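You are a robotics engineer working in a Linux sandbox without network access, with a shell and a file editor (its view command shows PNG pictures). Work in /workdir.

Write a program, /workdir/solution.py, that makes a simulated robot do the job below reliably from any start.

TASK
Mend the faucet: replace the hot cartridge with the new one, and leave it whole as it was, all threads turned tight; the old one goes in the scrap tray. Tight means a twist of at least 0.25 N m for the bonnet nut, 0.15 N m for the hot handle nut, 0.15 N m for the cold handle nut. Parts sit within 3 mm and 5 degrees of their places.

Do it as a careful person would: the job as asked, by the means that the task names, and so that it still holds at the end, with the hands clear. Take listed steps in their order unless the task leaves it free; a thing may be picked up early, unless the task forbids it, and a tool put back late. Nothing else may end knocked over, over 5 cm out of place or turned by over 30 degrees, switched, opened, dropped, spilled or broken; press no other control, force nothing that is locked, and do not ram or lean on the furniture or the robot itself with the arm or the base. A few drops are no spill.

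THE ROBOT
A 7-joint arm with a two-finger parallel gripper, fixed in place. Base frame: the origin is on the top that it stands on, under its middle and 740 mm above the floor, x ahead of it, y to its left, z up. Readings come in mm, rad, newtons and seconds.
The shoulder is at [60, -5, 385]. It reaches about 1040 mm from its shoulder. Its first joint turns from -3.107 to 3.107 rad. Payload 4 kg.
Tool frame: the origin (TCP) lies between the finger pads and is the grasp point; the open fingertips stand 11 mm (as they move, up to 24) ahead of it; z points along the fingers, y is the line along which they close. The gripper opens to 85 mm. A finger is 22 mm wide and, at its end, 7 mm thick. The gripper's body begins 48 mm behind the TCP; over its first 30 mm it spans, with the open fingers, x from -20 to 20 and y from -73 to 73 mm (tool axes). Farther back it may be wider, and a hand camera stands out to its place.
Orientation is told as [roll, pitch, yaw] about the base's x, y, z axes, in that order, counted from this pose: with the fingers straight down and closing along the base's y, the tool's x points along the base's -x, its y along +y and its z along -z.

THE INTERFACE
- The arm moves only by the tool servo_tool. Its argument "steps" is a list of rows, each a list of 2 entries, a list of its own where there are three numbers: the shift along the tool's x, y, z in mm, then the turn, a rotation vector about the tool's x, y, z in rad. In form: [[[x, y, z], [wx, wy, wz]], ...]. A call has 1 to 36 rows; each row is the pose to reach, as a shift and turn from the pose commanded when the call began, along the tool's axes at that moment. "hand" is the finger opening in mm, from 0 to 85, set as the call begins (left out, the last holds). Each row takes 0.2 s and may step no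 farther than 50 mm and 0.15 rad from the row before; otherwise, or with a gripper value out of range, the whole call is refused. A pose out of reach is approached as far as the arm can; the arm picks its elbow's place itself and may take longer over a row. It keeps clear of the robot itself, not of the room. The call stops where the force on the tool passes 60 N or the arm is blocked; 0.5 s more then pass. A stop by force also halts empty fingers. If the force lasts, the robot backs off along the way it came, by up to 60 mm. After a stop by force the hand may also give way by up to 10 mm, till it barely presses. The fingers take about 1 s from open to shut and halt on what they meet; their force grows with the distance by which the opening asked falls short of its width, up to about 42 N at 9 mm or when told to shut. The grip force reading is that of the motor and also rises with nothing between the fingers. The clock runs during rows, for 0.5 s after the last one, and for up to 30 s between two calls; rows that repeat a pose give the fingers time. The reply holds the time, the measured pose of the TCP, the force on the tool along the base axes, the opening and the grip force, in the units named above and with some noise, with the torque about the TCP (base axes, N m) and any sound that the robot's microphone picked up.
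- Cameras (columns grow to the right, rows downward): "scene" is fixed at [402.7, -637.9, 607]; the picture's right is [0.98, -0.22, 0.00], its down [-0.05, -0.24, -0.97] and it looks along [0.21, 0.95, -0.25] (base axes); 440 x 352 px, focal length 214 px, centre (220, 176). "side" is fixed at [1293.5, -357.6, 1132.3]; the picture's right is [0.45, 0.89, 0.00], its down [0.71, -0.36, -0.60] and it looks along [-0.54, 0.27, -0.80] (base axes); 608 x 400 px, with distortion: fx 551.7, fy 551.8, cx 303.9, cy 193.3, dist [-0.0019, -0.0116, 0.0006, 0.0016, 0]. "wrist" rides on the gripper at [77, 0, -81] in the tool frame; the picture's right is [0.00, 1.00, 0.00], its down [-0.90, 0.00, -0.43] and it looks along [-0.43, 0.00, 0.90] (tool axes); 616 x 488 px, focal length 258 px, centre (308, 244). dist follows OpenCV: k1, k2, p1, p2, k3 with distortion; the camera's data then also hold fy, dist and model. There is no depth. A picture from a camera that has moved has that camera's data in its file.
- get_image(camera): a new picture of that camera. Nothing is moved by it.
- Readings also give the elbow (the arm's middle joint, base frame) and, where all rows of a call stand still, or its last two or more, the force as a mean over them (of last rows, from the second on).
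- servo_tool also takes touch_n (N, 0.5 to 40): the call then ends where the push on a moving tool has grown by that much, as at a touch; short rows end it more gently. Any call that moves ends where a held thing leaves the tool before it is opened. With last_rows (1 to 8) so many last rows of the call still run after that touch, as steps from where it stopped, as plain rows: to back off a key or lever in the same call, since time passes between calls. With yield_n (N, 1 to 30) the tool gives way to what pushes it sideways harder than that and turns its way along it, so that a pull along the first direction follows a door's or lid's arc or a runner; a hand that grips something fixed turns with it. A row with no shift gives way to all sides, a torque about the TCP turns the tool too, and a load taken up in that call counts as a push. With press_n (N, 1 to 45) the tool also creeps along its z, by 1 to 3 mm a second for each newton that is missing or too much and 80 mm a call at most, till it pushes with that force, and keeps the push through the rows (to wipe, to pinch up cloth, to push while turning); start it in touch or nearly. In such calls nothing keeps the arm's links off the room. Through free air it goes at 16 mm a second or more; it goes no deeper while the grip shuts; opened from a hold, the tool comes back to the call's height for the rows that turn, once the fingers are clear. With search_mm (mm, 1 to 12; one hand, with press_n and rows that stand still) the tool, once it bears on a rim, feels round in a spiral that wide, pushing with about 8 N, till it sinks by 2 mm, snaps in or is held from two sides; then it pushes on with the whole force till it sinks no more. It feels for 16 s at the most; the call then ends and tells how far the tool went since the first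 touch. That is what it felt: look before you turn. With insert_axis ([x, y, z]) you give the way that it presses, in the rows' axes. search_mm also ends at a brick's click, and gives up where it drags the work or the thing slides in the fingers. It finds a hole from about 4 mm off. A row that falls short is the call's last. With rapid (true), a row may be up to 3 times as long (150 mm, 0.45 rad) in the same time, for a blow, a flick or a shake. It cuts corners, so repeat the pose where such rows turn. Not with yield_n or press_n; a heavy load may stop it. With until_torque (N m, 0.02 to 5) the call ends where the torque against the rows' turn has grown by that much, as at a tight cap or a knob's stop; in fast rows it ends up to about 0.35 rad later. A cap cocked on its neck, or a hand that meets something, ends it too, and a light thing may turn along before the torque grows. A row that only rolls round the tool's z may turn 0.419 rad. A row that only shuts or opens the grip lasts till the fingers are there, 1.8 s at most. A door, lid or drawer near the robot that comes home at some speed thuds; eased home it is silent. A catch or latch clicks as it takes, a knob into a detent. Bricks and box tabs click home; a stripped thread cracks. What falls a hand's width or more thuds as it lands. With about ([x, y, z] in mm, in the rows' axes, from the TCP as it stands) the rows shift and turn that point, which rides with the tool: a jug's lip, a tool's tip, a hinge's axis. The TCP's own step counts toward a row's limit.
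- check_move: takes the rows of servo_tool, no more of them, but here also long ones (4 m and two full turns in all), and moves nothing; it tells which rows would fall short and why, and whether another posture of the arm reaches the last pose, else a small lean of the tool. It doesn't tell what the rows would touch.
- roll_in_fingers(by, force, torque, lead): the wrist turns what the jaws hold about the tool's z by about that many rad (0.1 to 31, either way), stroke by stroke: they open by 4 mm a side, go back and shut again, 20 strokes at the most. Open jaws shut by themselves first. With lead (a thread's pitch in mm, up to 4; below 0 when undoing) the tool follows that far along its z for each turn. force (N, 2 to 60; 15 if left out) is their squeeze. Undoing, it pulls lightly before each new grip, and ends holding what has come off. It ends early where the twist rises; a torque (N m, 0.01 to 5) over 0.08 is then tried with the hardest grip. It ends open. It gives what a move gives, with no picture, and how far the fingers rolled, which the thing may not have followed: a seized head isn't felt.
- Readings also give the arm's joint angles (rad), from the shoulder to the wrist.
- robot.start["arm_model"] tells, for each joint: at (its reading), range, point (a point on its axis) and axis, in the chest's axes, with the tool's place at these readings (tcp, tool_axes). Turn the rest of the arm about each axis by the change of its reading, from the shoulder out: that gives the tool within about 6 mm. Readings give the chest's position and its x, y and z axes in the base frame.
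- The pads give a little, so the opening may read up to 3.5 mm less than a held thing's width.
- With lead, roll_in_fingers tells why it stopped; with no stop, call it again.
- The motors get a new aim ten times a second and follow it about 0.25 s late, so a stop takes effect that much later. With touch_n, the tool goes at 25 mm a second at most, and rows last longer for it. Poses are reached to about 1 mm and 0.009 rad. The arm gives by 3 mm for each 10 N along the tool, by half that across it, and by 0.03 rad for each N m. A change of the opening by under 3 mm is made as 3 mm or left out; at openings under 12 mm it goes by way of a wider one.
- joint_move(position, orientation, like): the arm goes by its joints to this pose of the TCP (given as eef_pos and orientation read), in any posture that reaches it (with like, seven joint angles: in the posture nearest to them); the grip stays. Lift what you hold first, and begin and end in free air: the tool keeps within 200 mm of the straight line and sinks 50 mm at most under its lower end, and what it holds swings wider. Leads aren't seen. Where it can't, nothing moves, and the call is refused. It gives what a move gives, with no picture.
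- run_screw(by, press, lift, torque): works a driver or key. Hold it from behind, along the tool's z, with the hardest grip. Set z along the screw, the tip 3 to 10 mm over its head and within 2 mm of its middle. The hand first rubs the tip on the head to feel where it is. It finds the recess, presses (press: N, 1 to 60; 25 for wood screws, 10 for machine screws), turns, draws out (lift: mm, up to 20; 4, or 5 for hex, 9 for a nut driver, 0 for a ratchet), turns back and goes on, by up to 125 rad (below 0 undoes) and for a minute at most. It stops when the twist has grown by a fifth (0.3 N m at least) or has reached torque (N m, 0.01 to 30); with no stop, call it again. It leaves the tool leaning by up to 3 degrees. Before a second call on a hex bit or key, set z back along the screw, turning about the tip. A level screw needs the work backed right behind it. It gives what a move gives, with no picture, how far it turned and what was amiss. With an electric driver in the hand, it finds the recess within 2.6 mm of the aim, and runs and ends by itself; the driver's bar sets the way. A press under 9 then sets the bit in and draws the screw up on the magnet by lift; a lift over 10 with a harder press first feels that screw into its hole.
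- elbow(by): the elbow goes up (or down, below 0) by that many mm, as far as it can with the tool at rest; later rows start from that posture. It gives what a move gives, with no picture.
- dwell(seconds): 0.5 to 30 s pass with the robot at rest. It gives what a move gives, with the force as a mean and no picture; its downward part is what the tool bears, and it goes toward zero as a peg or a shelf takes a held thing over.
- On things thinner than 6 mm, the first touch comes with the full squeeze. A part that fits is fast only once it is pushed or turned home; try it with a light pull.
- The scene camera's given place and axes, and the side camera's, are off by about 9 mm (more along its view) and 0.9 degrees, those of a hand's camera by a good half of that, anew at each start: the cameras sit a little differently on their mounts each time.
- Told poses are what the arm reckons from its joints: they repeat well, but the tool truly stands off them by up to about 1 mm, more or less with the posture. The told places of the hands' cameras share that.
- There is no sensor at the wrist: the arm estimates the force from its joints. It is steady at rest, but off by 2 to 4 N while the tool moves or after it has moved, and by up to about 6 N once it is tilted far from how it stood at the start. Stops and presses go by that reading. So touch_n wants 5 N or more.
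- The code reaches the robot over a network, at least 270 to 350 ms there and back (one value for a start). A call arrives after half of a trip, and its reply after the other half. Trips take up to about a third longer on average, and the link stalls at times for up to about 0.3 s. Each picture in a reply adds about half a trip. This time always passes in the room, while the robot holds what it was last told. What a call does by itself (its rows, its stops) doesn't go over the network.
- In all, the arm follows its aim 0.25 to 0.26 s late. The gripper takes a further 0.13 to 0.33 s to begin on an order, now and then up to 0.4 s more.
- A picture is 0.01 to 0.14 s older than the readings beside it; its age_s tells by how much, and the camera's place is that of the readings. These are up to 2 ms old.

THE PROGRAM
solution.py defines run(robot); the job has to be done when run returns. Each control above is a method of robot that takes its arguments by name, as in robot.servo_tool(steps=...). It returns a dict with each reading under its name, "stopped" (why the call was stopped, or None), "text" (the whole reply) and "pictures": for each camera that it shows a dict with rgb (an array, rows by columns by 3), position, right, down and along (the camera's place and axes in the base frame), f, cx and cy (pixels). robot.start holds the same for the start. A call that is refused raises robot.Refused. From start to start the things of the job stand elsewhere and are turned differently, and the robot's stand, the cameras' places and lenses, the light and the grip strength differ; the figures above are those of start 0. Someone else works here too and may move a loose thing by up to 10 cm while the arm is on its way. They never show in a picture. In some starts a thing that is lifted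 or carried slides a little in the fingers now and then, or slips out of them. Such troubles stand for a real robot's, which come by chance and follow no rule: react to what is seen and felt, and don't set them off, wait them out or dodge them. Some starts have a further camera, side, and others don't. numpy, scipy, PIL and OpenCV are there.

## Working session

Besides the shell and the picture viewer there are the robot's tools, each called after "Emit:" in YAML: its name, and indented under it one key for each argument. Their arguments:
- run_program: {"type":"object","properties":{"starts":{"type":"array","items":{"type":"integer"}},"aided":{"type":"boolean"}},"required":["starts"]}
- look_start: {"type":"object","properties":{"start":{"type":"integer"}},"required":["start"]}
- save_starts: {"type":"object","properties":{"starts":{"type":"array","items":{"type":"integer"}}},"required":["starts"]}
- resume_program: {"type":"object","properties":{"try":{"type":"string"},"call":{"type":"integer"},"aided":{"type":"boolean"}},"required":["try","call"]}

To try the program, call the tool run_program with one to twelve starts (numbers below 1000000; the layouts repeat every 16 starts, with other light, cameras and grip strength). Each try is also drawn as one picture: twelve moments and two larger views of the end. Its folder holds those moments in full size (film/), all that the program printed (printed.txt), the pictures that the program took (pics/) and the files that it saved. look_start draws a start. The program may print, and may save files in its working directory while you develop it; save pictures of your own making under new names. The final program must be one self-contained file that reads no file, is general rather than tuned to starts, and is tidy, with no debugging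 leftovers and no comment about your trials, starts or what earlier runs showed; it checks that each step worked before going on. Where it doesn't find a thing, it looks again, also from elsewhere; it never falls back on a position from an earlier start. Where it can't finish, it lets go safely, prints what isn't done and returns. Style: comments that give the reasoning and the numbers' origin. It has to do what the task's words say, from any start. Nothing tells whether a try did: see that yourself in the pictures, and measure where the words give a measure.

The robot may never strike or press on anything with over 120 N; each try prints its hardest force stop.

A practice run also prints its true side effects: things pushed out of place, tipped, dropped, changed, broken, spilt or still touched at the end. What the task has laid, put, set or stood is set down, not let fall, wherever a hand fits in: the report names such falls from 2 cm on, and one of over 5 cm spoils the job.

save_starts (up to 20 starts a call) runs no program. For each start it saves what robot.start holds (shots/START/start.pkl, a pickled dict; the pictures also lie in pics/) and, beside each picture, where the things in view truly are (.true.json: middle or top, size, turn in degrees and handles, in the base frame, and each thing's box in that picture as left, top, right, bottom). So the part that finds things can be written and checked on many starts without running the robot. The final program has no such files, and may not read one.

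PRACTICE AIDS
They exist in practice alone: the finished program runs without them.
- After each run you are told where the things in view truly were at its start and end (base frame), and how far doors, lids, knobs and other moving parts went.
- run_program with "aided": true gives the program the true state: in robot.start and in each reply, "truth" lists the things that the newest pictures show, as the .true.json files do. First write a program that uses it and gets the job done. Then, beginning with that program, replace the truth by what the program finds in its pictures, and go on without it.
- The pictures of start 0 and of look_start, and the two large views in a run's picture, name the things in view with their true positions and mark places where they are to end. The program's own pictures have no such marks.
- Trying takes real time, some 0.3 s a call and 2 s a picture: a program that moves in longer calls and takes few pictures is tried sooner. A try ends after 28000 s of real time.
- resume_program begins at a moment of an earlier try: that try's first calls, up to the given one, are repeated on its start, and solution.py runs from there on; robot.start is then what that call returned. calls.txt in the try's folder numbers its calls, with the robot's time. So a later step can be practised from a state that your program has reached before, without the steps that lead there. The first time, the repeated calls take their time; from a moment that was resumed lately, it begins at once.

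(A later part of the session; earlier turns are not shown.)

View /tmp/a.png

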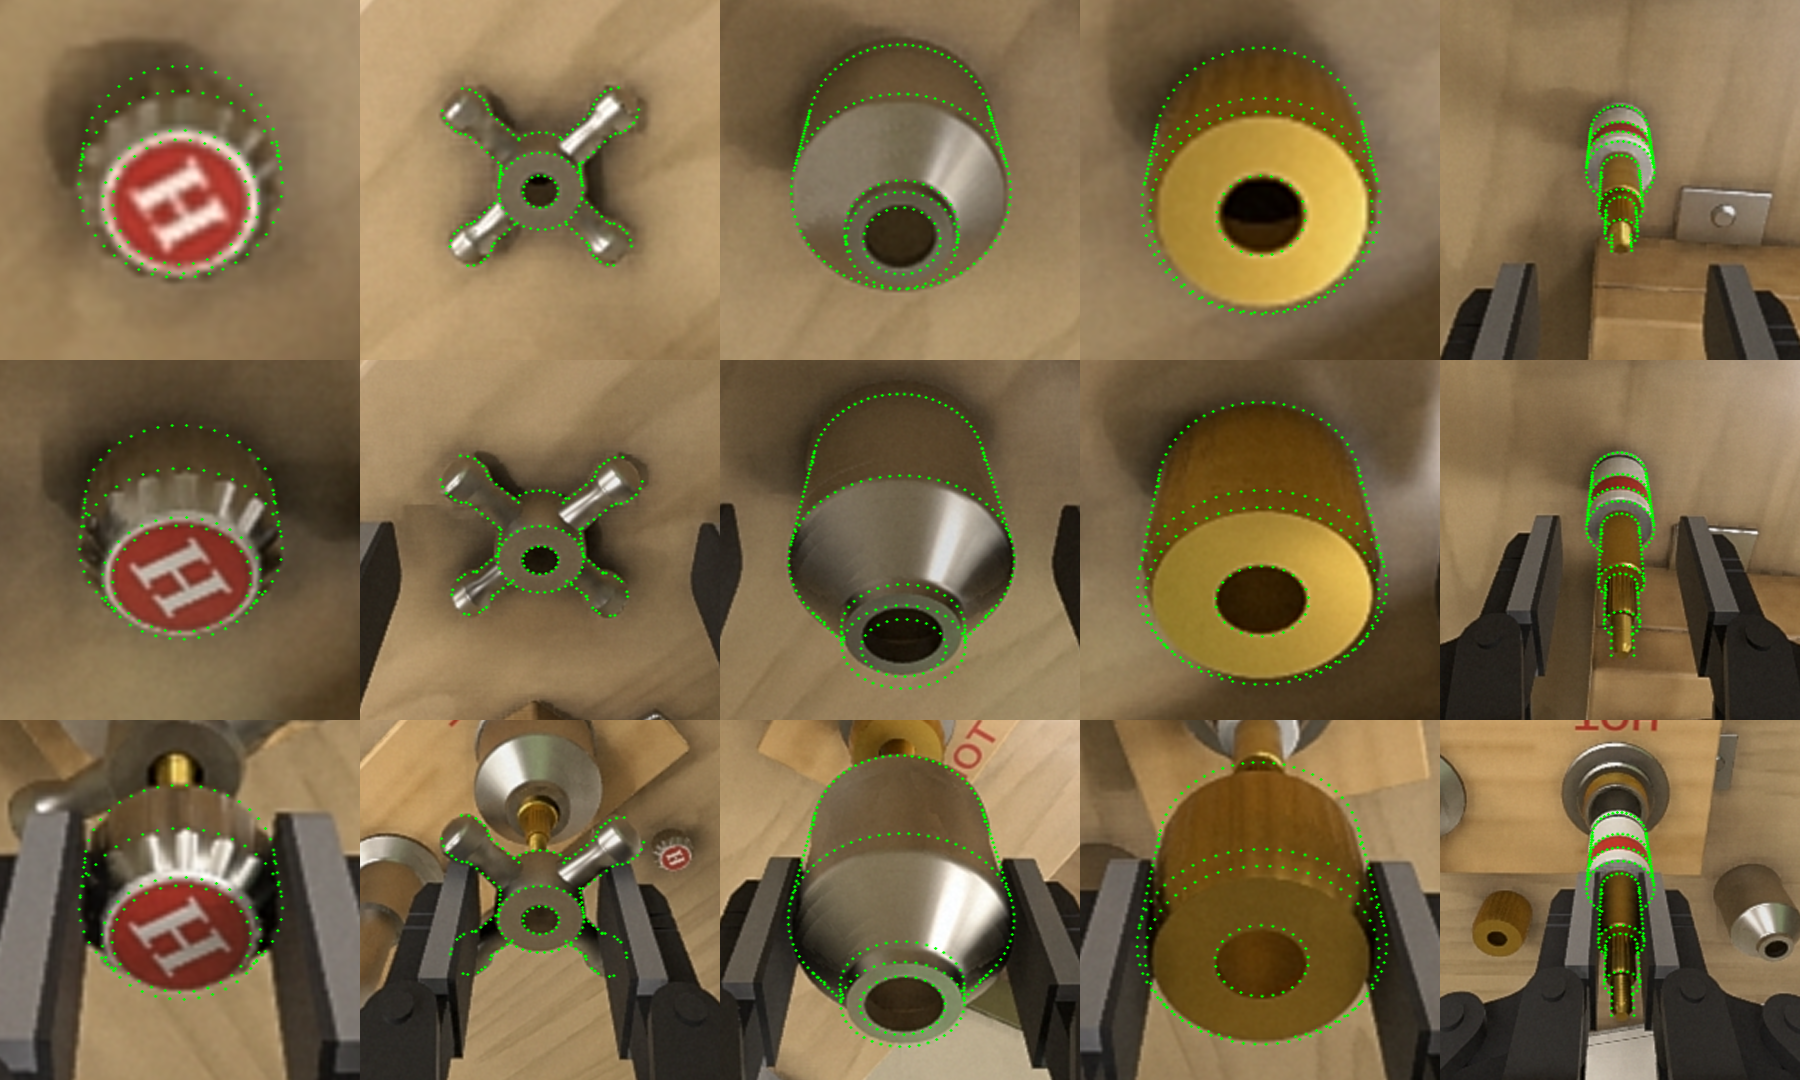

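```bash
cd /workdir && ls -la . src dev && wc -l src/*.py dev/*.py && cat src/a_geometry.py src/b_arm.py
```

```text
.:
total 88
drwxr-xr-x  8 agent agent  4096 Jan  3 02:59 .
drwxr-xr-x 22 root  root   4096 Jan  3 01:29 ..
drwxr-xr-x  2 agent agent  4096 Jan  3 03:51 dev
drwxr-xr-x  2 agent agent  4096 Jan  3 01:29 pics
drwxr-xr-x 37 agent agent  4096 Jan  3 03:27 runs
drwxr-xr-x 18 agent agent  4096 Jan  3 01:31 shots
-rw-r--r--  1 agent agent 49920 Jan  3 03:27 solution.py
drwxr-xr-x  2 agent agent  4096 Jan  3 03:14 src
drwxr-xr-x  3 agent agent  4096 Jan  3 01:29 start0

dev:
total 52
drwxr-xr-x 2 agent agent 4096 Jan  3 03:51 .
drwxr-xr-x 8 agent agent 4096 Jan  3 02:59 ..
-rw-r--r-- 1 agent agent 3163 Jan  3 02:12 base.py
-rw-r--r-- 1 agent agent  465 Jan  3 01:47 geo.py
-rw-r--r-- 1 agent agent 2331 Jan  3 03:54 lib.py
-rw-r--r-- 1 agent agent 1161 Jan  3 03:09 log.py
-rw-r--r-- 1 agent agent  755 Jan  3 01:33 mont.py
-rw-r--r-- 1 agent agent  620 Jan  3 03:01 sheet.py
-rw-r--r-- 1 agent agent 1354 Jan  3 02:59 t1.py
-rw-r--r-- 1 agent agent  336 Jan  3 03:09 t2.py
-rw-r--r-- 1 agent agent 1958 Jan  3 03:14 t3.py
-rw-r--r-- 1 agent agent  830 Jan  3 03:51 tail.py
-rw-r--r-- 1 agent agent  305 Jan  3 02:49 truth.py

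src:
total 68
drwxr-xr-x 2 agent agent  4096 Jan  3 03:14 .
drwxr-xr-x 8 agent agent  4096 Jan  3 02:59 ..
-rw-r--r-- 1 agent agent  3030 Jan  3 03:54 a_geometry.py
-rw-r--r-- 1 agent agent  7696 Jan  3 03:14 b_arm.py
-rw-r--r-- 1 agent agent  8281 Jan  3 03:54 c_world.py
-rw-r--r-- 1 agent agent 15665 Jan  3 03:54 d_vision.py
-rw-r--r-- 1 agent agent 19185 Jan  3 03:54 e_job.py
  104 src/a_geometry.py
  188 src/b_arm.py
  175 src/c_world.py
  316 src/d_vision.py
  420 src/e_job.py
   63 dev/base.py
    9 dev/geo.py
   36 dev/lib.py
   27 dev/log.py
   15 dev/mont.py
   11 dev/sheet.py
   25 dev/t1.py
   10 dev/t2.py
   34 dev/t3.py
   11 dev/tail.py
    8 dev/truth.py
 1452 total
"""Replaces the hot cartridge of a two-handle faucet.

The hot side comes apart from the top (handle nut, cross handle, trim bell, bonnet nut), the parts wait
on the table, the old cartridge goes into the scrap tray, and the stack is rebuilt round the new one.
Everything is found with the wrist camera, whose mount is calibrated on the faucet itself.
Lengths are in mm, angles in rad, forces in N, all in the base frame unless a name says otherwise.
"""
from collections import namedtuple
from dataclasses import dataclass, replace
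from functools import cached_property, lru_cache
from itertools import product

import cv2
import numpy as np
from scipy import ndimage, optimize
from scipy.spatial.transform import Rotation

UP = np.array([0.0, 0.0, 1.0])
TURN = 2 * np.pi


class Failure(Exception):
    """A step that could not be completed."""


class Mishap(Failure):
    """A grip that missed or was lost, or a thing that was not where it had been: worth another try."""


# ---------------------------------------------------------------------------------------- geometry

def vec(*values):
    return np.array(values, float)


def unit(v):
    return v / np.linalg.norm(v, axis=-1, keepdims=True)


def wrap(angle):
    return (angle + np.pi) % TURN - np.pi


def rot(rotvec):
    return Rotation.from_rotvec(rotvec).as_matrix()


def rotvec(R):
    return Rotation.from_matrix(R).as_rotvec()


def swing(a, b):
    """Rotation vector of the shortest turn from direction a to direction b."""
    axis = np.cross(a, b)
    sine = np.linalg.norm(axis)
    if sine < 1e-9:
        return np.zeros(3) if a @ b > 0 else np.pi * unit(np.cross(a, [0.6, 0.8, 0.1]))
    return axis / sine * np.arctan2(sine, a @ b)


class Pose(namedtuple("Pose", "p R")):
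    """A frame: its origin p, and its axes as the columns of R."""

    def __matmul__(self, other):
        return Pose(self.p + self.R @ other.p, self.R @ other.R)

    def inverse(self):
        return Pose(-self.R.T @ self.p, self.R.T)

    def out(self, points):
        """Points given in this frame, told in its parent frame."""
        return np.asarray(points, float) @ self.R.T + self.p

    def into(self, points):
        return (np.asarray(points, float) - self.p) @ self.R

    def raised(self, height):
        return Pose(self.p + height * UP, self.R)

    def backed(self, distance):
        return Pose(self.p - distance * self.axis, self.R)

    def spun(self, angle, about):
        """This frame, turned about the upright line through a point."""
        R = rot(angle * UP)
        return Pose(about + R @ (self.p - about), R @ self.R)

    @property
    def axis(self):
        return self.R[:, 2]

    @property
    def yaw(self):
        return np.arctan2(self.R[1, 0], self.R[0, 0])


def upright(p, yaw=0.0):
    return Pose(np.array(p, float), rot(yaw * UP))


def ring(radius, count, height=0.0):
    angles = np.arange(count) * TURN / count
    return np.column_stack([radius * np.cos(angles), radius * np.sin(angles), np.full(count, height)])

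# --------------------------------------------------------------------------------------------- arm

FINGERS_DOWN = np.diag([-1.0, 1.0, -1.0])
# From arm_model: the shoulder, the wrist centre's distance behind the TCP, and how near and far the
# elbow's range lets that centre be (243 and 735), less a margin.
SHOULDER = vec(60, 0, 385)
WRIST_BACK = 309.5
CAMERA = vec(77, 0, -81)
REACH = (246.0, 720.0)
# The elbow with the upper arm upright, and the forearm's length. A wrist nearer to that point would lean the
# upper arm backward, toward the post and the shelves behind the robot.
ELBOW_UP, FOREARM = vec(60, 0, 805), 314.0
# The last joint ends at 3.05; well before that the arm helps it by swinging its elbow far out.
ROLL_LIMIT = 2.5


def tool_axes(yaw, pitch=0.0):
    """Fingers down, then leaned about their closing line: a positive pitch raises the camera."""
    return rot(yaw * UP) @ FINGERS_DOWN @ rot([0, pitch, 0])


def wrist_of(pose):
    return pose.p - WRIST_BACK * pose.axis


def bearing(point):
    return np.arctan2(point[1] - SHOULDER[1], point[0] - SHOULDER[0])


def lean_and_roll(pose):
    """The tool's lean from straight down, and the last joint's angle with the elbow straight up."""
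    lean = swing(-UP, pose.axis)
    level = rot(-lean) @ pose.R @ FINGERS_DOWN
    return lean, wrap(np.arctan2(level[1, 0], level[0, 0]) - bearing(wrist_of(pose)) + np.pi)


def shortfall(pose):
    """The shift that brings the wrist to where the arm can have it."""
    wrist = wrist_of(pose)
    outward = unit((wrist - SHOULDER) * [1, 1, 0])
    nearest = np.sqrt(max(FOREARM ** 2 - (wrist - ELBOW_UP)[2] ** 2, 0))
    offset = wrist - SHOULDER + outward * max(nearest - (wrist - SHOULDER) @ outward, 0)
    return SHOULDER + unit(offset) * np.clip(np.linalg.norm(offset), *REACH) - wrist


def in_reach(pose):
    return np.linalg.norm(shortfall(pose)) < 1 and abs(lean_and_roll(pose)[1]) <= ROLL_LIMIT


def pulled_into_reach(pose):
    return Pose(pose.p + shortfall(pose), pose.R)


def leaned_into_reach(pose):
    """Makes up for the last 10 mm of reach by leaning the tool about its fingertips; the pads take that."""
    shift = shortfall(pose)
    shift *= 10 / max(np.linalg.norm(shift), 10)
    tips, R = pose.out([0, 0, 20]), rot(np.cross(shift, pose.axis) / WRIST_BACK) @ pose.R
    return Pose(tips - 20 * R[:, 2], R)


def tip_lead(opening):
    """How far the fingertips stand ahead of the TCP: 11 when open, 24 when shut, on links 57 long."""
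    return 24.0 - 54.0 * (1 - np.sqrt(1 - (opening / 114.3 - 0.094) ** 2))


def straight(a, b, step):
    """Rows on the straight way from a to b."""
    turn = rotvec(a.R.T @ b.R)
    count = int(max(np.linalg.norm(b.p - a.p) / step, np.linalg.norm(turn) / 0.12)) + 1
    return [Pose(a.p + (b.p - a.p) * s, a.R @ rot(turn * s)) for s in np.arange(1, count + 1) / count]


def sweep(a, b, step, roll_a=None):
    """Rows from a to b that swing the wrist round the shoulder and keep the last joint in its range."""
    def coordinates(pose):
        lean, roll = lean_and_roll(pose)
        wrist = wrist_of(pose)
        return np.r_[np.hypot(*(wrist - SHOULDER)[:2]), bearing(wrist), pose.p[2], roll, lean]

    def pose_at(c):
        R = rot(c[4:]) @ tool_axes(c[3] + c[1] - np.pi)
        p = SHOULDER + c[0] * vec(np.cos(c[1]), np.sin(c[1]), 0) + WRIST_BACK * R[:, 2]
        return pulled_into_reach(Pose(vec(p[0], p[1], c[2]), R))

    start, end = coordinates(a), coordinates(b)
    if roll_a is not None:
        start[3] = roll_a
    change = end - start
    angle = abs(change[3] + change[1]) + np.linalg.norm(change[4:])
    count = int(max(1.2 * np.linalg.norm(b.p - a.p) / step, angle / 0.12)) + 1
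    return [pose_at(start + change * k / count) for k in range(1, count)] + [b]


class Arm:
    """Absolute moves on top of servo_tool, whose rows count from the pose last commanded."""

    def __init__(self, robot):
        self.robot = robot
        self.reply = robot.start
        self.aim = self.pose
        self.asked = 85.0

    @property
    def pose(self):
        R = Rotation.from_euler("xyz", self.reply["orientation"]).as_matrix() @ FINGERS_DOWN
        return Pose(np.array(self.reply["eef_pos"], float), R)

    @property
    def roll(self):
        joint = self.reply["joint angles"][6]
        return joint + wrap(lean_and_roll(self.aim)[1] - joint)

    @property
    def opening(self):
        return self.reply["opening"]

    @property
    def force(self):
        return np.array(self.reply.get("mean force", self.reply["contact_force"]), float)

    @property
    def twist(self):
        """Torque on the tool about the vertical; positive against a clockwise turn seen from above."""
        return self.reply["wrist_torque"][2]

    def servo(self, rows, end, **options):
        """One call that ends on the pose end; True if it got there."""
        self.reply = self.robot.servo_tool(steps=[[list(map(float, v)) for v in row] for row in rows], **options)
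        done = not self.reply["stopped"] and "out of reach" not in self.reply["text"]
        self.aim = end if done else self.pose
        return done

    def follow(self, poses, **options):
        """Runs the poses as rows and comes to rest on the last; False if it was stopped on the way."""
        poses = list(poses)
        while poses:
            # 22 rows of 0.12 rad keep each row's rotation vector under half a turn.
            batch, poses = poses[:22], poses[22:]
            steps = [self.aim.inverse() @ pose for pose in batch]
            rows = [(step.p, rotvec(step.R)) for step in steps]
            if not self.servo(rows + rows[-1:] * (not poses), batch[-1], **options):
                return False
        return True

    def trust_reading(self, share):
        """In free air a miss is partly joint friction, partly a wrong idea of the commanded pose."""
        miss = self.aim.inverse() @ self.pose
        turn = rotvec(miss.R)
        if np.linalg.norm(miss.p) > 2.5 or np.linalg.norm(turn) > 0.025:
            share = 1.0
        self.aim = self.aim @ Pose(miss.p * share, rot(turn * share))

    def glide(self, poses, **options):
        """A move through free air."""
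        if not self.follow(poses, **options):
            raise Failure("the arm was stopped in free air: " + (self.reply["stopped"] or "out of reach"))
        self.trust_reading(0.3)

    def line(self, goal, step=30.0, **options):
        self.glide(straight(self.aim, goal, step), **options)

    def settle(self, goal):
        """Goes to the goal, and again if the joints' friction left it over 0.9 mm or 0.009 rad away."""
        for _ in range(3):
            self.line(goal)
            miss = goal.inverse() @ self.pose
            if max(np.linalg.norm(miss.p), 100 * np.linalg.norm(rotvec(miss.R))) <= 0.9:
                break

    def stroke(self, angle, lead=0.0, step=0.4, **options):
        """Rolls the tool about its z (clockwise from above), advancing by the lead for each turn."""
        count = int(abs(angle) / step) + 1
        rows = [(vec(0, 0, lead * a / TURN), vec(0, 0, a)) for a in angle * np.arange(1, count + 1) / count]
        return self.servo(rows, self.aim @ Pose(rows[-1][0], rot(rows[-1][1])), **options)

    def feel(self, goal, force=6.0, step=2.0):
        """Goes slowly toward the goal; True if a touch ended the move."""
        return not self.follow(straight(self.aim, goal, step), touch_n=force)

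    def grip(self, opening):
        self.asked = float(np.clip(opening, 0, 85))
        self.servo([(np.zeros(3), np.zeros(3))], self.aim, hand=self.asked)

    def picture(self):
        return self.robot.get_image(camera="wrist")["pictures"]["wrist"]
```

```bash
cd /workdir && cat src/c_world.py src/d_vision.py
```

```text
# ------------------------------------------------------------------------------------------ things

# The faucet's frame stands on the table under the hot valve; x points to the cold one, y away from
# the spout. The sizes of the faucet, its parts, the tray and the leaflet are measured on the things.
VALVE_SPACING = 202.0
DISC_HEIGHT = 142.0
DISC_RADIUS = 8.2
HOT_DISC, COLD_DISC = vec(0, 0, DISC_HEIGHT), vec(VALVE_SPACING, 0, DISC_HEIGHT)
STEM_TOP = 135.0
TRAY_HALF, TRAY_FLOOR, TRAY_RIM = vec(75, 60), 4.0, 28.0
LEAFLET_HALF, LEAFLET_TOP, LEAFLET_DEPTH = 210.0, vec(0, 134, 265), 200.0


@dataclass(frozen=True, eq=False)
class Part:
    """A part of the hot valve, turned round its z axis. Its frame is at the middle of its foot."""
    name: str
    seat: float          # height of the foot in the whole faucet
    profile: tuple       # (radius, height) of its edges, from the rim of the lower hole to that of the upper
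    paints: tuple        # (colour, radius, height) of rings on its coloured faces
    station: float       # where on the axis the pads take it,
    depth: float         # how far the fingertips reach past that,
    width: float         # the opening then,
    opening: float       # and on the way there
    spoke: tuple = ()    # profile of the four spokes, if it has any
    lead: float = 0.0    # pitch of the thread
    tight: float = 0.0   # the task's twist for it, N m

    @property
    def height(self):
        return self.profile[-1][1]

    @property
    def radius(self):
        return self.spoke[-1][1] if self.spoke else max(radius for radius, _ in self.profile)

    @cached_property
    def pieces(self):
        """The turned bodies that it is made of: (frame, profile)."""
        ways = ring(1, 4) if self.spoke else []
        return [(upright([0, 0, 0]), np.array(self.profile))] + [
            (Pose(self.height / 2 * UP, rot(swing(UP, way))), np.array(self.spoke)) for way in ways]

    @cached_property
    def points(self):
        return np.vstack([frame.out(ring(radius, 12, z)) for frame, profile in self.pieces for radius, z in profile])

    def contains(self, points):
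        inside = False
        for frame, profile in self.pieces:
            x, y, z = np.moveaxis(frame.into(points), -1, 0)
            radius = np.interp(z, profile[:, 1], profile[:, 0]) - 0.4
            inside |= (np.hypot(x, y) < radius) & (z > profile[0, 1] + 0.3) & (z < profile[-1, 1] - 0.3)
        return inside

    def solids(self, place):
        steps = [((self.radius, 0), (0, self.height))] if self.spoke else zip(self.profile, self.profile[1:])
        return [post(place, 0, 0, max(r0, r1), z0, z1) for (r0, z0), (r1, z1) in steps if z1 > z0]

    def hold(self, pitch=0.0, aside=0.0, higher=0.0):
        R = tool_axes(np.pi / 4 if self.spoke else 0, pitch)
        tip = vec(0, 0, self.tips + higher + PAD_HALF * abs(np.sin(pitch)))
        return Pose(tip - R @ [aside, 0, tip_lead(self.width)], R).inverse()

    @property
    def tips(self):
        return self.station - self.depth

    @property
    def grips(self):
        return 4 if self.spoke else 24


NUT = Part("handle nut", 128, ((2.5, 0), (12.5, 0), (12.5, 9), (9.4, 14), (DISC_RADIUS, 14)),
           (("red", 6.5, 14),), 7, 4.5, 25, 50, lead=0.8, tight=0.15)
HANDLE = Part("cross handle", 114, ((4.2, 0), (10, 0), (10, 14), (4.2, 14)), (), 7, 4.2, 31, 70,
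              spoke=((3.7, 10), (3.7, 21), (5, 23), (5, 27), (3, 30)))
BELL = Part("trim bell", 55, ((22, 0), (24, 0), (24, 36), (11.5, 51), (11, 55), (7.6, 55)), (), 29, 6, 48, 72)
BONNET = Part("bonnet nut", 64, ((15, 0), (19.5, 0), (19.5, 27), (18, 29), (7.2, 29)),
              (("brass", 17, 0), ("brass", 19.5, 8), ("brass", 19.5, 20), ("brass", 13, 29)), 20, 6, 38.5, 62,
              lead=1.5, tight=0.25)
NEW = Part("new cartridge", 56,
           ((11, 0), (11, 17), (11, 26), (11, 34), (6.2, 34), (6.2, 57), (4.3, 58), (4.3, 70), (2.5, 70), (2.5, 79)),
           (("red", 11, 21.5), ("brass", 6.2, 41), ("brass", 6.2, 50), ("brass", 4.3, 64)), 49, 11, 12.8, 36)
OLD = replace(NEW, name="old cartridge")
COVERS = (NUT, HANDLE, BELL, BONNET)


class Solid(namedtuple("Solid", "pose half radius height")):
    """A prism that stands on its pose. Its base is a rectangle of these half sides, grown by the radius."""

    def distance(self, points):
        local = self.pose.into(points)
        beside = abs(local[..., :2]) - self.half
        flat = np.linalg.norm(np.maximum(beside, 0), axis=-1) + np.minimum(beside.max(axis=-1), 0) - self.radius
        tall = abs(local[..., 2] - self.height / 2) - self.height / 2
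        return np.hypot(np.maximum(flat, 0), np.maximum(tall, 0)) + np.minimum(np.maximum(flat, tall), 0)


def post(frame, x, y, radius, foot, top):
    return Solid(frame @ upright([x, y, foot]), np.zeros(2), radius, top - foot)


def block(frame, xs, ys, zs):
    corner = upright([np.mean(xs), np.mean(ys), zs[0]])
    return Solid(frame @ corner, vec(xs[1] - xs[0], ys[1] - ys[0]) / 2, 0.0, zs[1] - zs[0])


def fixed_solids(faucet):
    """The robot's stand and all of the faucet that stays in place."""
    middle = VALVE_SPACING / 2
    return [block(upright([0, 0, 0]), (-150, 165), (-150, 270), (0, 105)),
            block(faucet, (-48, 250), (-50, 50), (39, 53)),            # the deck's board,
            block(faucet, (-48, -30), (-50, 50), (0, 40)),             # its legs,
            block(faucet, (232, 250), (-50, 50), (0, 40)),
            block(faucet, (-78, 280), (-20, 20), (0, 6)),              # and the tabs that bolt them down
            post(faucet, 0, 0, 26, 0, 55),                             # the hot valve's body
            post(faucet, 0, 0, 18, 55, 76),
            post(faucet, VALVE_SPACING, 0, 30, 0, DISC_HEIGHT),        # the cold valve
            post(faucet, middle, 0, 26, 0, 64),                        # the spout's foot, riser, run and outlet
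            post(faucet, middle, 0, 14, 64, 150),
            Solid(faucet @ upright([middle, -50, 128]), vec(0, 47), 11, 34),
            post(faucet, middle, -97, 13, 94, 150)]


def tray_solids(tray):
    (x, y), wall = TRAY_HALF, 6
    sides = [((-x, -x + wall), (-y, y)), ((x - wall, x), (-y, y)), ((-x, x), (-y, -y + wall)), ((-x, x), (y - wall, y))]
    return [block(tray, xs, ys, (0, TRAY_RIM)) for xs, ys in sides]


def leaflet_solids(leaflet):
    """The leaning sheet, and the room behind it that its stand takes. The frame is on its lower edge."""
    span = (-LEAFLET_HALF, LEAFLET_HALF)
    sheet = leaflet @ Pose(np.zeros(3), rot(swing(UP, unit(LEAFLET_TOP))))
    return [block(sheet, span, (0, 60), (-30, np.linalg.norm(LEAFLET_TOP))),
            block(leaflet, span, (60, LEAFLET_DEPTH), (0, 120))]


PAD_HALF = 11.0


def hand_boxes(opening):
    """Boxes (x, y and z ranges in the tool frame) round the fingers, the palm, the cameras and the wrist."""
    y, z = opening / 2, tip_lead(opening)
    finger = [((-PAD_HALF, PAD_HALF), (y, y + 8), (z - 10, z)),
              ((-PAD_HALF, PAD_HALF), (y, y + 14), (z - 30, z - 10)),
              ((-14, 14), (y, y + 20), (z - 42, z - 30)),
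              ((-20, 20), (y - 3, y + 32), (z - 70, z - 42)),
              ((-20, 20), (20, max(y + 32, 66)), (-95, -55))]
    return (finger + [(xs, (-ys[1], -ys[0]), zs) for xs, ys, zs in finger]
            + [((-38, 38), (-43, 43), (-130, -58)), ((60, 112), (-22, 22), (-118, -68)),
               ((-58, 89), (-48, 48), (-175, -122)), ((-48, 48), (-48, 48), (-330, -175))])


@lru_cache
def hand_points(opening):
    """Points on those boxes: 7 mm apart on the pads, and coarser with the distance from the TCP."""
    clouds = []
    for box in hand_boxes(opening):
        spacing = 7 + 0.12 * max(-box[2][1], 0)
        axes = [np.linspace(low, high, int((high - low) / spacing) + 2) for low, high in box]
        grid = np.stack(np.meshgrid(*axes), axis=-1)
        surface = np.ones(grid.shape[:3], bool)
        surface[1:-1, 1:-1, 1:-1] = False
        clouds.append(grid[surface])
    return np.vstack(clouds)


def clearance(solids, poses, points):
    """The least distance to any solid of points that ride on these poses."""
    cloud = np.vstack([pose.out(points) for pose in poses])
    return min(solid.distance(cloud).min() for solid in solids)


# ------------------------------------------------------------------------------------------ vision

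class View:
    """One wrist picture. The camera's told place is corrected by the error of its mount."""

    def __init__(self, picture, tool, opening, mount_error):
        self.rgb = picture["rgb"].astype(np.float32)
        self.tool, self.opening = tool, opening
        axes = np.column_stack([picture[name] for name in ("right", "down", "along")])
        self.told = Pose(np.array(picture["position"], float), Rotation.from_matrix(axes).as_matrix())
        self.camera = self.told @ mount_error
        self.blurs = {}
        self.focal = picture["f"]
        self.centre = vec(picture["cx"], picture["cy"]) - 0.5

    def project(self, points, camera=None):
        local = (camera or self.camera).into(points)
        return self.centre + self.focal * local[..., :2] / np.maximum(local[..., 2:], 1e-3)

    def sample(self, image, points):
        """The image where it shows these points; NaN beyond its border."""
        pixels = self.project(points).astype(np.float32)
        flat = pixels.reshape(-1, pixels.shape[-2], 2)
        values = cv2.remap(np.float32(image), flat, None, cv2.INTER_LINEAR, borderValue=(np.nan,) * 4)
        return values.reshape(pixels.shape[:-1] + image.shape[2:])

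    @cached_property
    def clear(self):
        """1 where the picture shows the room, NaN where the hand may hide it."""
        mask = np.ones(self.rgb.shape[:2], np.float32)
        for box in hand_boxes(self.opening)[:-3]:
            corners = self.tool.out(list(product(*box)))
            pixels = self.project(corners[self.camera.into(corners)[:, 2] > 3])
            cv2.fillConvexPoly(mask, cv2.convexHull(pixels.round().astype(np.int32)), np.nan)
        return mask

    def share(self, amount):
        """A colour difference as a share of the brightness, so that shade does not change it."""
        return amount / (self.rgb.sum(axis=2) + 30)

    @cached_property
    def red(self):
        """About 0.45 on red paint, 0 on white, metal and wood, whose green lies midway from red to blue."""
        r, g, b = np.moveaxis(self.rgb, 2, 0)
        return np.maximum(self.share(r - g - abs(g - b)), 0)

    @cached_property
    def blue(self):
        return np.maximum(self.share(self.rgb[..., 2] - self.rgb[..., 0]), 0)

    @cached_property
    def warmth(self):
        """Red over blue, scaled so that the wood, which fills most of a picture, has 1 under any cast."""
        smooth = cv2.GaussianBlur(self.rgb, (0, 0), 0.7) + 12
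        warmth = np.log(smooth[..., 0] / smooth[..., 2]) * self.clear
        return warmth / max(np.nanpercentile(warmth, 65), 0.2)

    @cached_property
    def light(self):
        """Brightness, scaled so that the wood has 1."""
        light = self.rgb.mean(axis=2)
        return light / np.median(light[self.warmth > 0.8])

    @cached_property
    def white(self):
        return ramp(self.warmth, 0.8, 0.55) * ramp(self.light, 0.65, 0.95)

    @cached_property
    def black(self):
        return ramp(self.warmth, 0.8, 0.55) * ramp(self.light, 0.95, 0.65)

    @cached_property
    def brass(self):
        return ramp(self.warmth, 1.45, 1.85) * ramp(self.red, 0.3, 0.2)

    @cached_property
    def edges(self):
        """Each pixel's edge as a vector at twice its angle, so that light to dark equals dark to light.

        Its length is a half at a change of 4 % a pixel, which is well over the wood's grain, and 1 at most.
        """
        logs = np.log(cv2.GaussianBlur(self.rgb, (0, 0), 0.8) + 15)
        dx, dy = (cv2.Sobel(logs, -1, *order) / 8 for order in ((1, 0), (0, 1)))
        doubled = np.dstack([(dx * dx - dy * dy).mean(axis=2), (2 * dx * dy).mean(axis=2)])
        size = np.linalg.norm(doubled, axis=2, keepdims=True) + 1e-12
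        return doubled / (size + 0.04 * np.sqrt(size))

    def blurred_edges(self, pixels):
        if pixels not in self.blurs:
            edges = cv2.GaussianBlur(self.edges, (0, 0), pixels) if pixels else self.edges
            self.blurs[pixels] = edges * self.clear[..., None]
        return self.blurs[pixels]

    def paint(self, colour):
        return self.brass if colour == "brass" else self.redpaint

    @cached_property
    def redpaint(self):
        return ramp(self.red, 0.06, 0.22) * self.clear


def ramp(values, zero, one):
    return np.clip((values - zero) / (one - zero), 0, 1)


def level_grid(centre, half, step):
    """Points on a level square round the centre, as rows by columns by 3."""
    offsets = np.arange(-half, half + step / 2, step)
    return centre + np.stack([*np.meshgrid(offsets, offsets), np.zeros((len(offsets),) * 2)], axis=-1)


def peaks(scores, spacing, floor, count):
    """Indices of the highest local maxima above the floor, best first."""
    found = np.argwhere((scores == ndimage.maximum_filter(scores, spacing)) & (scores > floor))
    return [tuple(index) for index in sorted(found, key=lambda index: -scores[tuple(index)])[:count]]


def find_discs(view, colour, near, within):
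    """Centres of the coloured index discs, taken to be level with the point near, best first."""
    grid = level_grid(near, within + 14, 1.0)
    patch = np.nan_to_num(view.sample(colour, grid))
    distance = np.linalg.norm(level_grid(np.zeros(3), 14, 1.0), axis=2)
    inside, outside = distance < DISC_RADIUS, (distance > DISC_RADIUS + 2) & (distance < 14)
    scores = cv2.filter2D(patch, -1, inside / inside.sum() - 2 * outside / outside.sum())
    centres = [fit_disc(view, colour, grid[index]) for index in peaks(scores, 15, 0.05, 4)]
    return [centre for centre in centres if centre is not None and np.linalg.norm(centre - near) < within]


def fit_disc(view, colour, centre):
    """The centre of the circle where the colour ends, or None if that is no circle of the right size."""
    spokes, radii = ring(1.0, 36), np.arange(5.5, 12, 0.1)
    for _ in range(3):
        profiles = np.nan_to_num(view.sample(colour, centre + spokes[:, None] * radii[:, None]))
        ends = radii[ndimage.gaussian_filter1d(profiles, 5, axis=1, order=1).argmin(axis=1)]
        design = np.column_stack([spokes[:, :2], np.ones(len(spokes))])
        fit = optimize.least_squares(lambda x: design @ x - ends, [0, 0, DISC_RADIUS], loss="cauchy", f_scale=0.3)
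        centre = centre + vec(*fit.x[:2], 0)
    is_round = np.median(abs(fit.fun)) < 0.4
    return centre if is_round and abs(fit.x[2] - DISC_RADIUS) < 1.1 else None


def spot_faucet(view):
    """Frames of the faucet that this picture allows: a red and a blue disc, the valves' distance apart."""
    below = vec(*view.camera.p[:2], DISC_HEIGHT)
    hots, colds = (find_discs(view, colour, below, 550) for colour in (view.red, view.blue))
    return [upright(hot * [1, 1, 0], np.arctan2(*(cold - hot)[1::-1])) for hot in hots for cold in colds
            if abs(np.linalg.norm(cold - hot) - VALVE_SPACING) < 14]


def calibrate(sightings, faucet):
    """Fits the camera's mount and the faucet's frame to sightings of the discs: (view, disc, pixel).

    Returns both, and the median miss in pixels. The mount is told to be off by about 5 mm and 0.01 rad.
    """
    def unpack(x):
        return Pose(x[:3] * 5, rot(x[3:6] * 0.01)), upright(vec(x[6], x[7], 0), x[8])

    def misses(x):
        error, frame = unpack(x)
        seen = [view.project(frame.out(disc), view.told @ error) - pixel for view, disc, pixel in sightings]
        return np.r_[np.ravel(seen), 0.4 * x[:6]]

    fit = optimize.least_squares(misses, np.r_[np.zeros(6), faucet.p[:2], faucet.yaw], loss="soft_l1")
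    return *unpack(fit.x), np.median(abs(fit.fun[:-6]))


def spread(points, places):
    """The points of a thing at each of its possible places, given as rows of x, y and yaw."""
    x, y, yaw = places.T[:, :, None]
    cos, sin = np.cos(yaw), np.sin(yaw)
    return np.stack([x + cos * points[:, 0] - sin * points[:, 1], y + sin * points[:, 0] + cos * points[:, 1],
                     np.broadcast_to(points[:, 2], (len(places), len(points)))], axis=-1)


def climb(score, start, steps, rounds=4):
    """The best parameters near the start, on ever finer grids, and their score."""
    offsets = np.array(list(product(*[np.linspace(-step, step, 5) if step else [0.0] for step in steps])))
    for scale in 0.5 ** np.arange(rounds):
        scores = score(start + offsets * scale)
        start = start + offsets[scores.argmax()] * scale
    return start, scores.max()


def fit_patch(views, colour, frame, border, xs, ys, yaws):
    """Finds a thing of one colour by its border: points on it, and the ways outward from them.

    The grids are in the frame. The score is the colour's mean step across the border in the picture
    that shows it best, so a border half out of sight scores a half at most.
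    """
    def steps(places, width):
        sides = [frame.out(spread(border[0] + side * width * border[1], places)) for side in (-1, 1)]
        seen = [[view.sample(getattr(view, colour), points) for points in sides] for view in views]
        return np.array([np.nan_to_num(inner - outer).mean(axis=1) for inner, outer in seen])

    places, spacing = np.array(list(product(xs, ys, yaws))), [grid[1] - grid[0] for grid in (xs, ys, yaws)]
    start = places[np.concatenate([steps(part, spacing[0]).sum(axis=0) for part in np.array_split(places, 20)]).argmax()]
    best, _ = climb(lambda near: sum(steps(near, width).sum(axis=0) for width in (2, 5, 10)), start, spacing)
    return frame @ upright([*best[:2], 0], best[2]), steps(best[None], 6).max()


def polygon_border(corners, count):
    """Points along the lines from corner to corner, and the ways to their right within the polygon's plane."""
    corners = np.array(corners, float)
    normal = unit(np.cross(corners[1] - corners[0], corners[2] - corners[1]))
    shares = np.linspace(0.08, 0.92, count)[:, None]
    lines = list(zip(corners, corners[1:]))
    return (np.vstack([a + shares * (b - a) for a, b in lines]),
            np.repeat([unit(np.cross(b - a, normal)) for a, b in lines], count, axis=0))


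def find_tray(views, near, within):
    (x, y), z = TRAY_HALF - 2, TRAY_RIM - 6
    border = polygon_border([(x, y, z), (-x, y, z), (-x, -y, z), (x, -y, z), (x, y, z)], 6)
    grid = np.arange(-within, within + 1, 16.0)
    tray, score = fit_patch(views, "black", upright(near), border, grid, grid, np.arange(0, np.pi, np.pi / 12))
    return tray, score


def find_leaflet(views, faucet):
    """The leaflet leans behind the faucet and faces it; its lower edge and the foot of its sides are sought."""
    foot, rise = vec(LEAFLET_HALF, 0, 0), 0.5 * LEAFLET_TOP
    border = polygon_border([rise - foot, -foot, foot, rise + foot], 9)
    leaflet, score = fit_patch(views, "white", faucet, border, np.arange(-400, 601, 16.0), np.arange(60, 420, 16.0),
                               np.arange(-0.6, 0.61, 0.08))
    return leaflet, score


def find_table_edge(views, faucet):
    """How far the table reaches in front of the faucet: the one line there that all pictures agree on."""
    xs, ys = np.arange(-200, 500, 5.0), np.arange(-75, -400, -1.0)
    grid = faucet.out(np.stack([*np.meshgrid(xs, ys), np.zeros((len(ys), len(xs)))], axis=-1))
    strips = np.array([view.sample(view.light * view.clear, grid) for view in views])
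    slopes = np.nan_to_num(np.clip(strips[:, :-6] - strips[:, 6:], -0.15, 0.15)).sum(axis=(0, 2))
    return ys[3 + abs(slopes).argmax()]


def outline(part, eye, spacing):
    """The edges of a part that an eye in its frame sees: points, and the piece of line that each stands for."""
    points, lines = [], []
    for frame, profile in part.pieces:
        x, y, z = frame.into(eye)
        rims = profile[profile[:, 0] > 3] if frame.axis[2] > 0.5 else []
        own = [ring(radius, int(TURN * radius / spacing) + 4, height) for radius, height in rims]
        ways = [np.cross(UP, rim) * TURN / len(rim) for rim in own]
        for (r0, z0), (r1, z1) in zip(profile, profile[1:]):
            # A cone's flank is seen edge on where its normal is square to the line of sight.
            cosine = (r0 + (r1 - r0) * (z - z0) / (z1 - z0)) / (np.hypot(x, y) + 1e-9) if z1 > z0 else 1
            count = int(np.hypot(r1 - r0, z1 - z0) / spacing) + 1
            for angle in np.arctan2(y, x) + vec(-1, 1) * np.arccos(cosine) if abs(cosine) < 1 else []:
                a, b = (vec(r * np.cos(angle), r * np.sin(angle), h) for r, h in ((r0, z0), (r1, z1)))
                own.append(a + np.outer(np.arange(0.5, count), b - a) / count)
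                ways.append(np.tile((b - a) / count, (count, 1)))
        points += [frame.out(piece) for piece in own]
        lines += [piece @ frame.R.T for piece in ways]
    points, lines = np.vstack(points), np.vstack(lines)
    seen = in_sight(part, points, eye)
    return points[seen], lines[seen]


def in_sight(part, points, eye):
    ways = unit(eye - points)[:, None] * vec(1.5, 3, 5, 8, 12, 17, 24, 33, 45)[:, None]
    return ~part.contains(points[:, None] + ways).any(axis=1)


class Sketch:
    """What one picture would show of a part at a place, for scoring small motions of the part."""

    def __init__(self, view, part, place, spacing=2.0):
        self.view, self.pivot = view, place.out([0, 0, part.height / 2])
        eye = place.into(view.camera.p)
        points, lines = outline(part, eye, spacing)
        self.points = place.out(points)
        drawn = view.project(place.out(points + lines)) - view.project(self.points)
        self.scale = view.focal / max(view.camera.into(self.pivot)[2], 1)
        self.lengths = np.linalg.norm(drawn, axis=1) / self.scale
        doubled = 2 * np.arctan2(drawn[:, 1], drawn[:, 0])
        self.normals = -np.column_stack([np.cos(doubled), np.sin(doubled)])
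        self.paints = []
        for colour, radius, height in part.paints:
            dots = ring(radius, 12, height)
            dots = dots[in_sight(part, dots, eye)]
            if len(dots):
                self.paints.append((colour, place.out(dots)))

    def moved(self, points, motions):
        turns = Rotation.from_rotvec(motions[:, 3:]).as_matrix()
        return (points - self.pivot) @ turns.transpose(0, 2, 1) + (self.pivot + motions[:, :3])[:, None]

    def edge_hits(self, motions, blur):
        image = self.view.blurred_edges(round(blur * self.scale, 0))
        return (self.view.sample(image, self.moved(self.points, motions)) * self.normals).sum(axis=2)

    def score(self, motions, blur=0.0):
        score = np.nan_to_num(self.edge_hits(motions, blur)) @ self.lengths
        for colour, dots in self.paints:
            score += PAINT * np.nan_to_num(self.view.sample(self.view.paint(colour), self.moved(dots, motions))).sum(axis=1)
        return score

    def agreement(self):
        hits = self.edge_hits(np.zeros((1, 6)), 0)[0]
        shown = np.isfinite(hits)
        return hits[shown] @ self.lengths[shown], self.lengths[shown].sum(), self.lengths.sum()
PAINT=1.5


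def refine(views, part, place, freedoms, blurs=(2, 1, 0)):
    """Moves the place along the freedoms, rows of a shift and a turn that span the search, to fit the pictures."""
    for blur, share in zip(blurs, (1, 0.4, 0.15)):
        sketches = [Sketch(view, part, place) for view in views]
        best, score = climb(lambda mix: sum(sketch.score(mix @ freedoms, blur) for sketch in sketches),
                            np.zeros(len(freedoms)), np.full(len(freedoms), share), 3)
        motion, pivot = best @ freedoms, sketches[0].pivot
        place = Pose(pivot + motion[:3] + rot(motion[3:]) @ (place.p - pivot), rot(motion[3:]) @ place.R)
    return place, score
```

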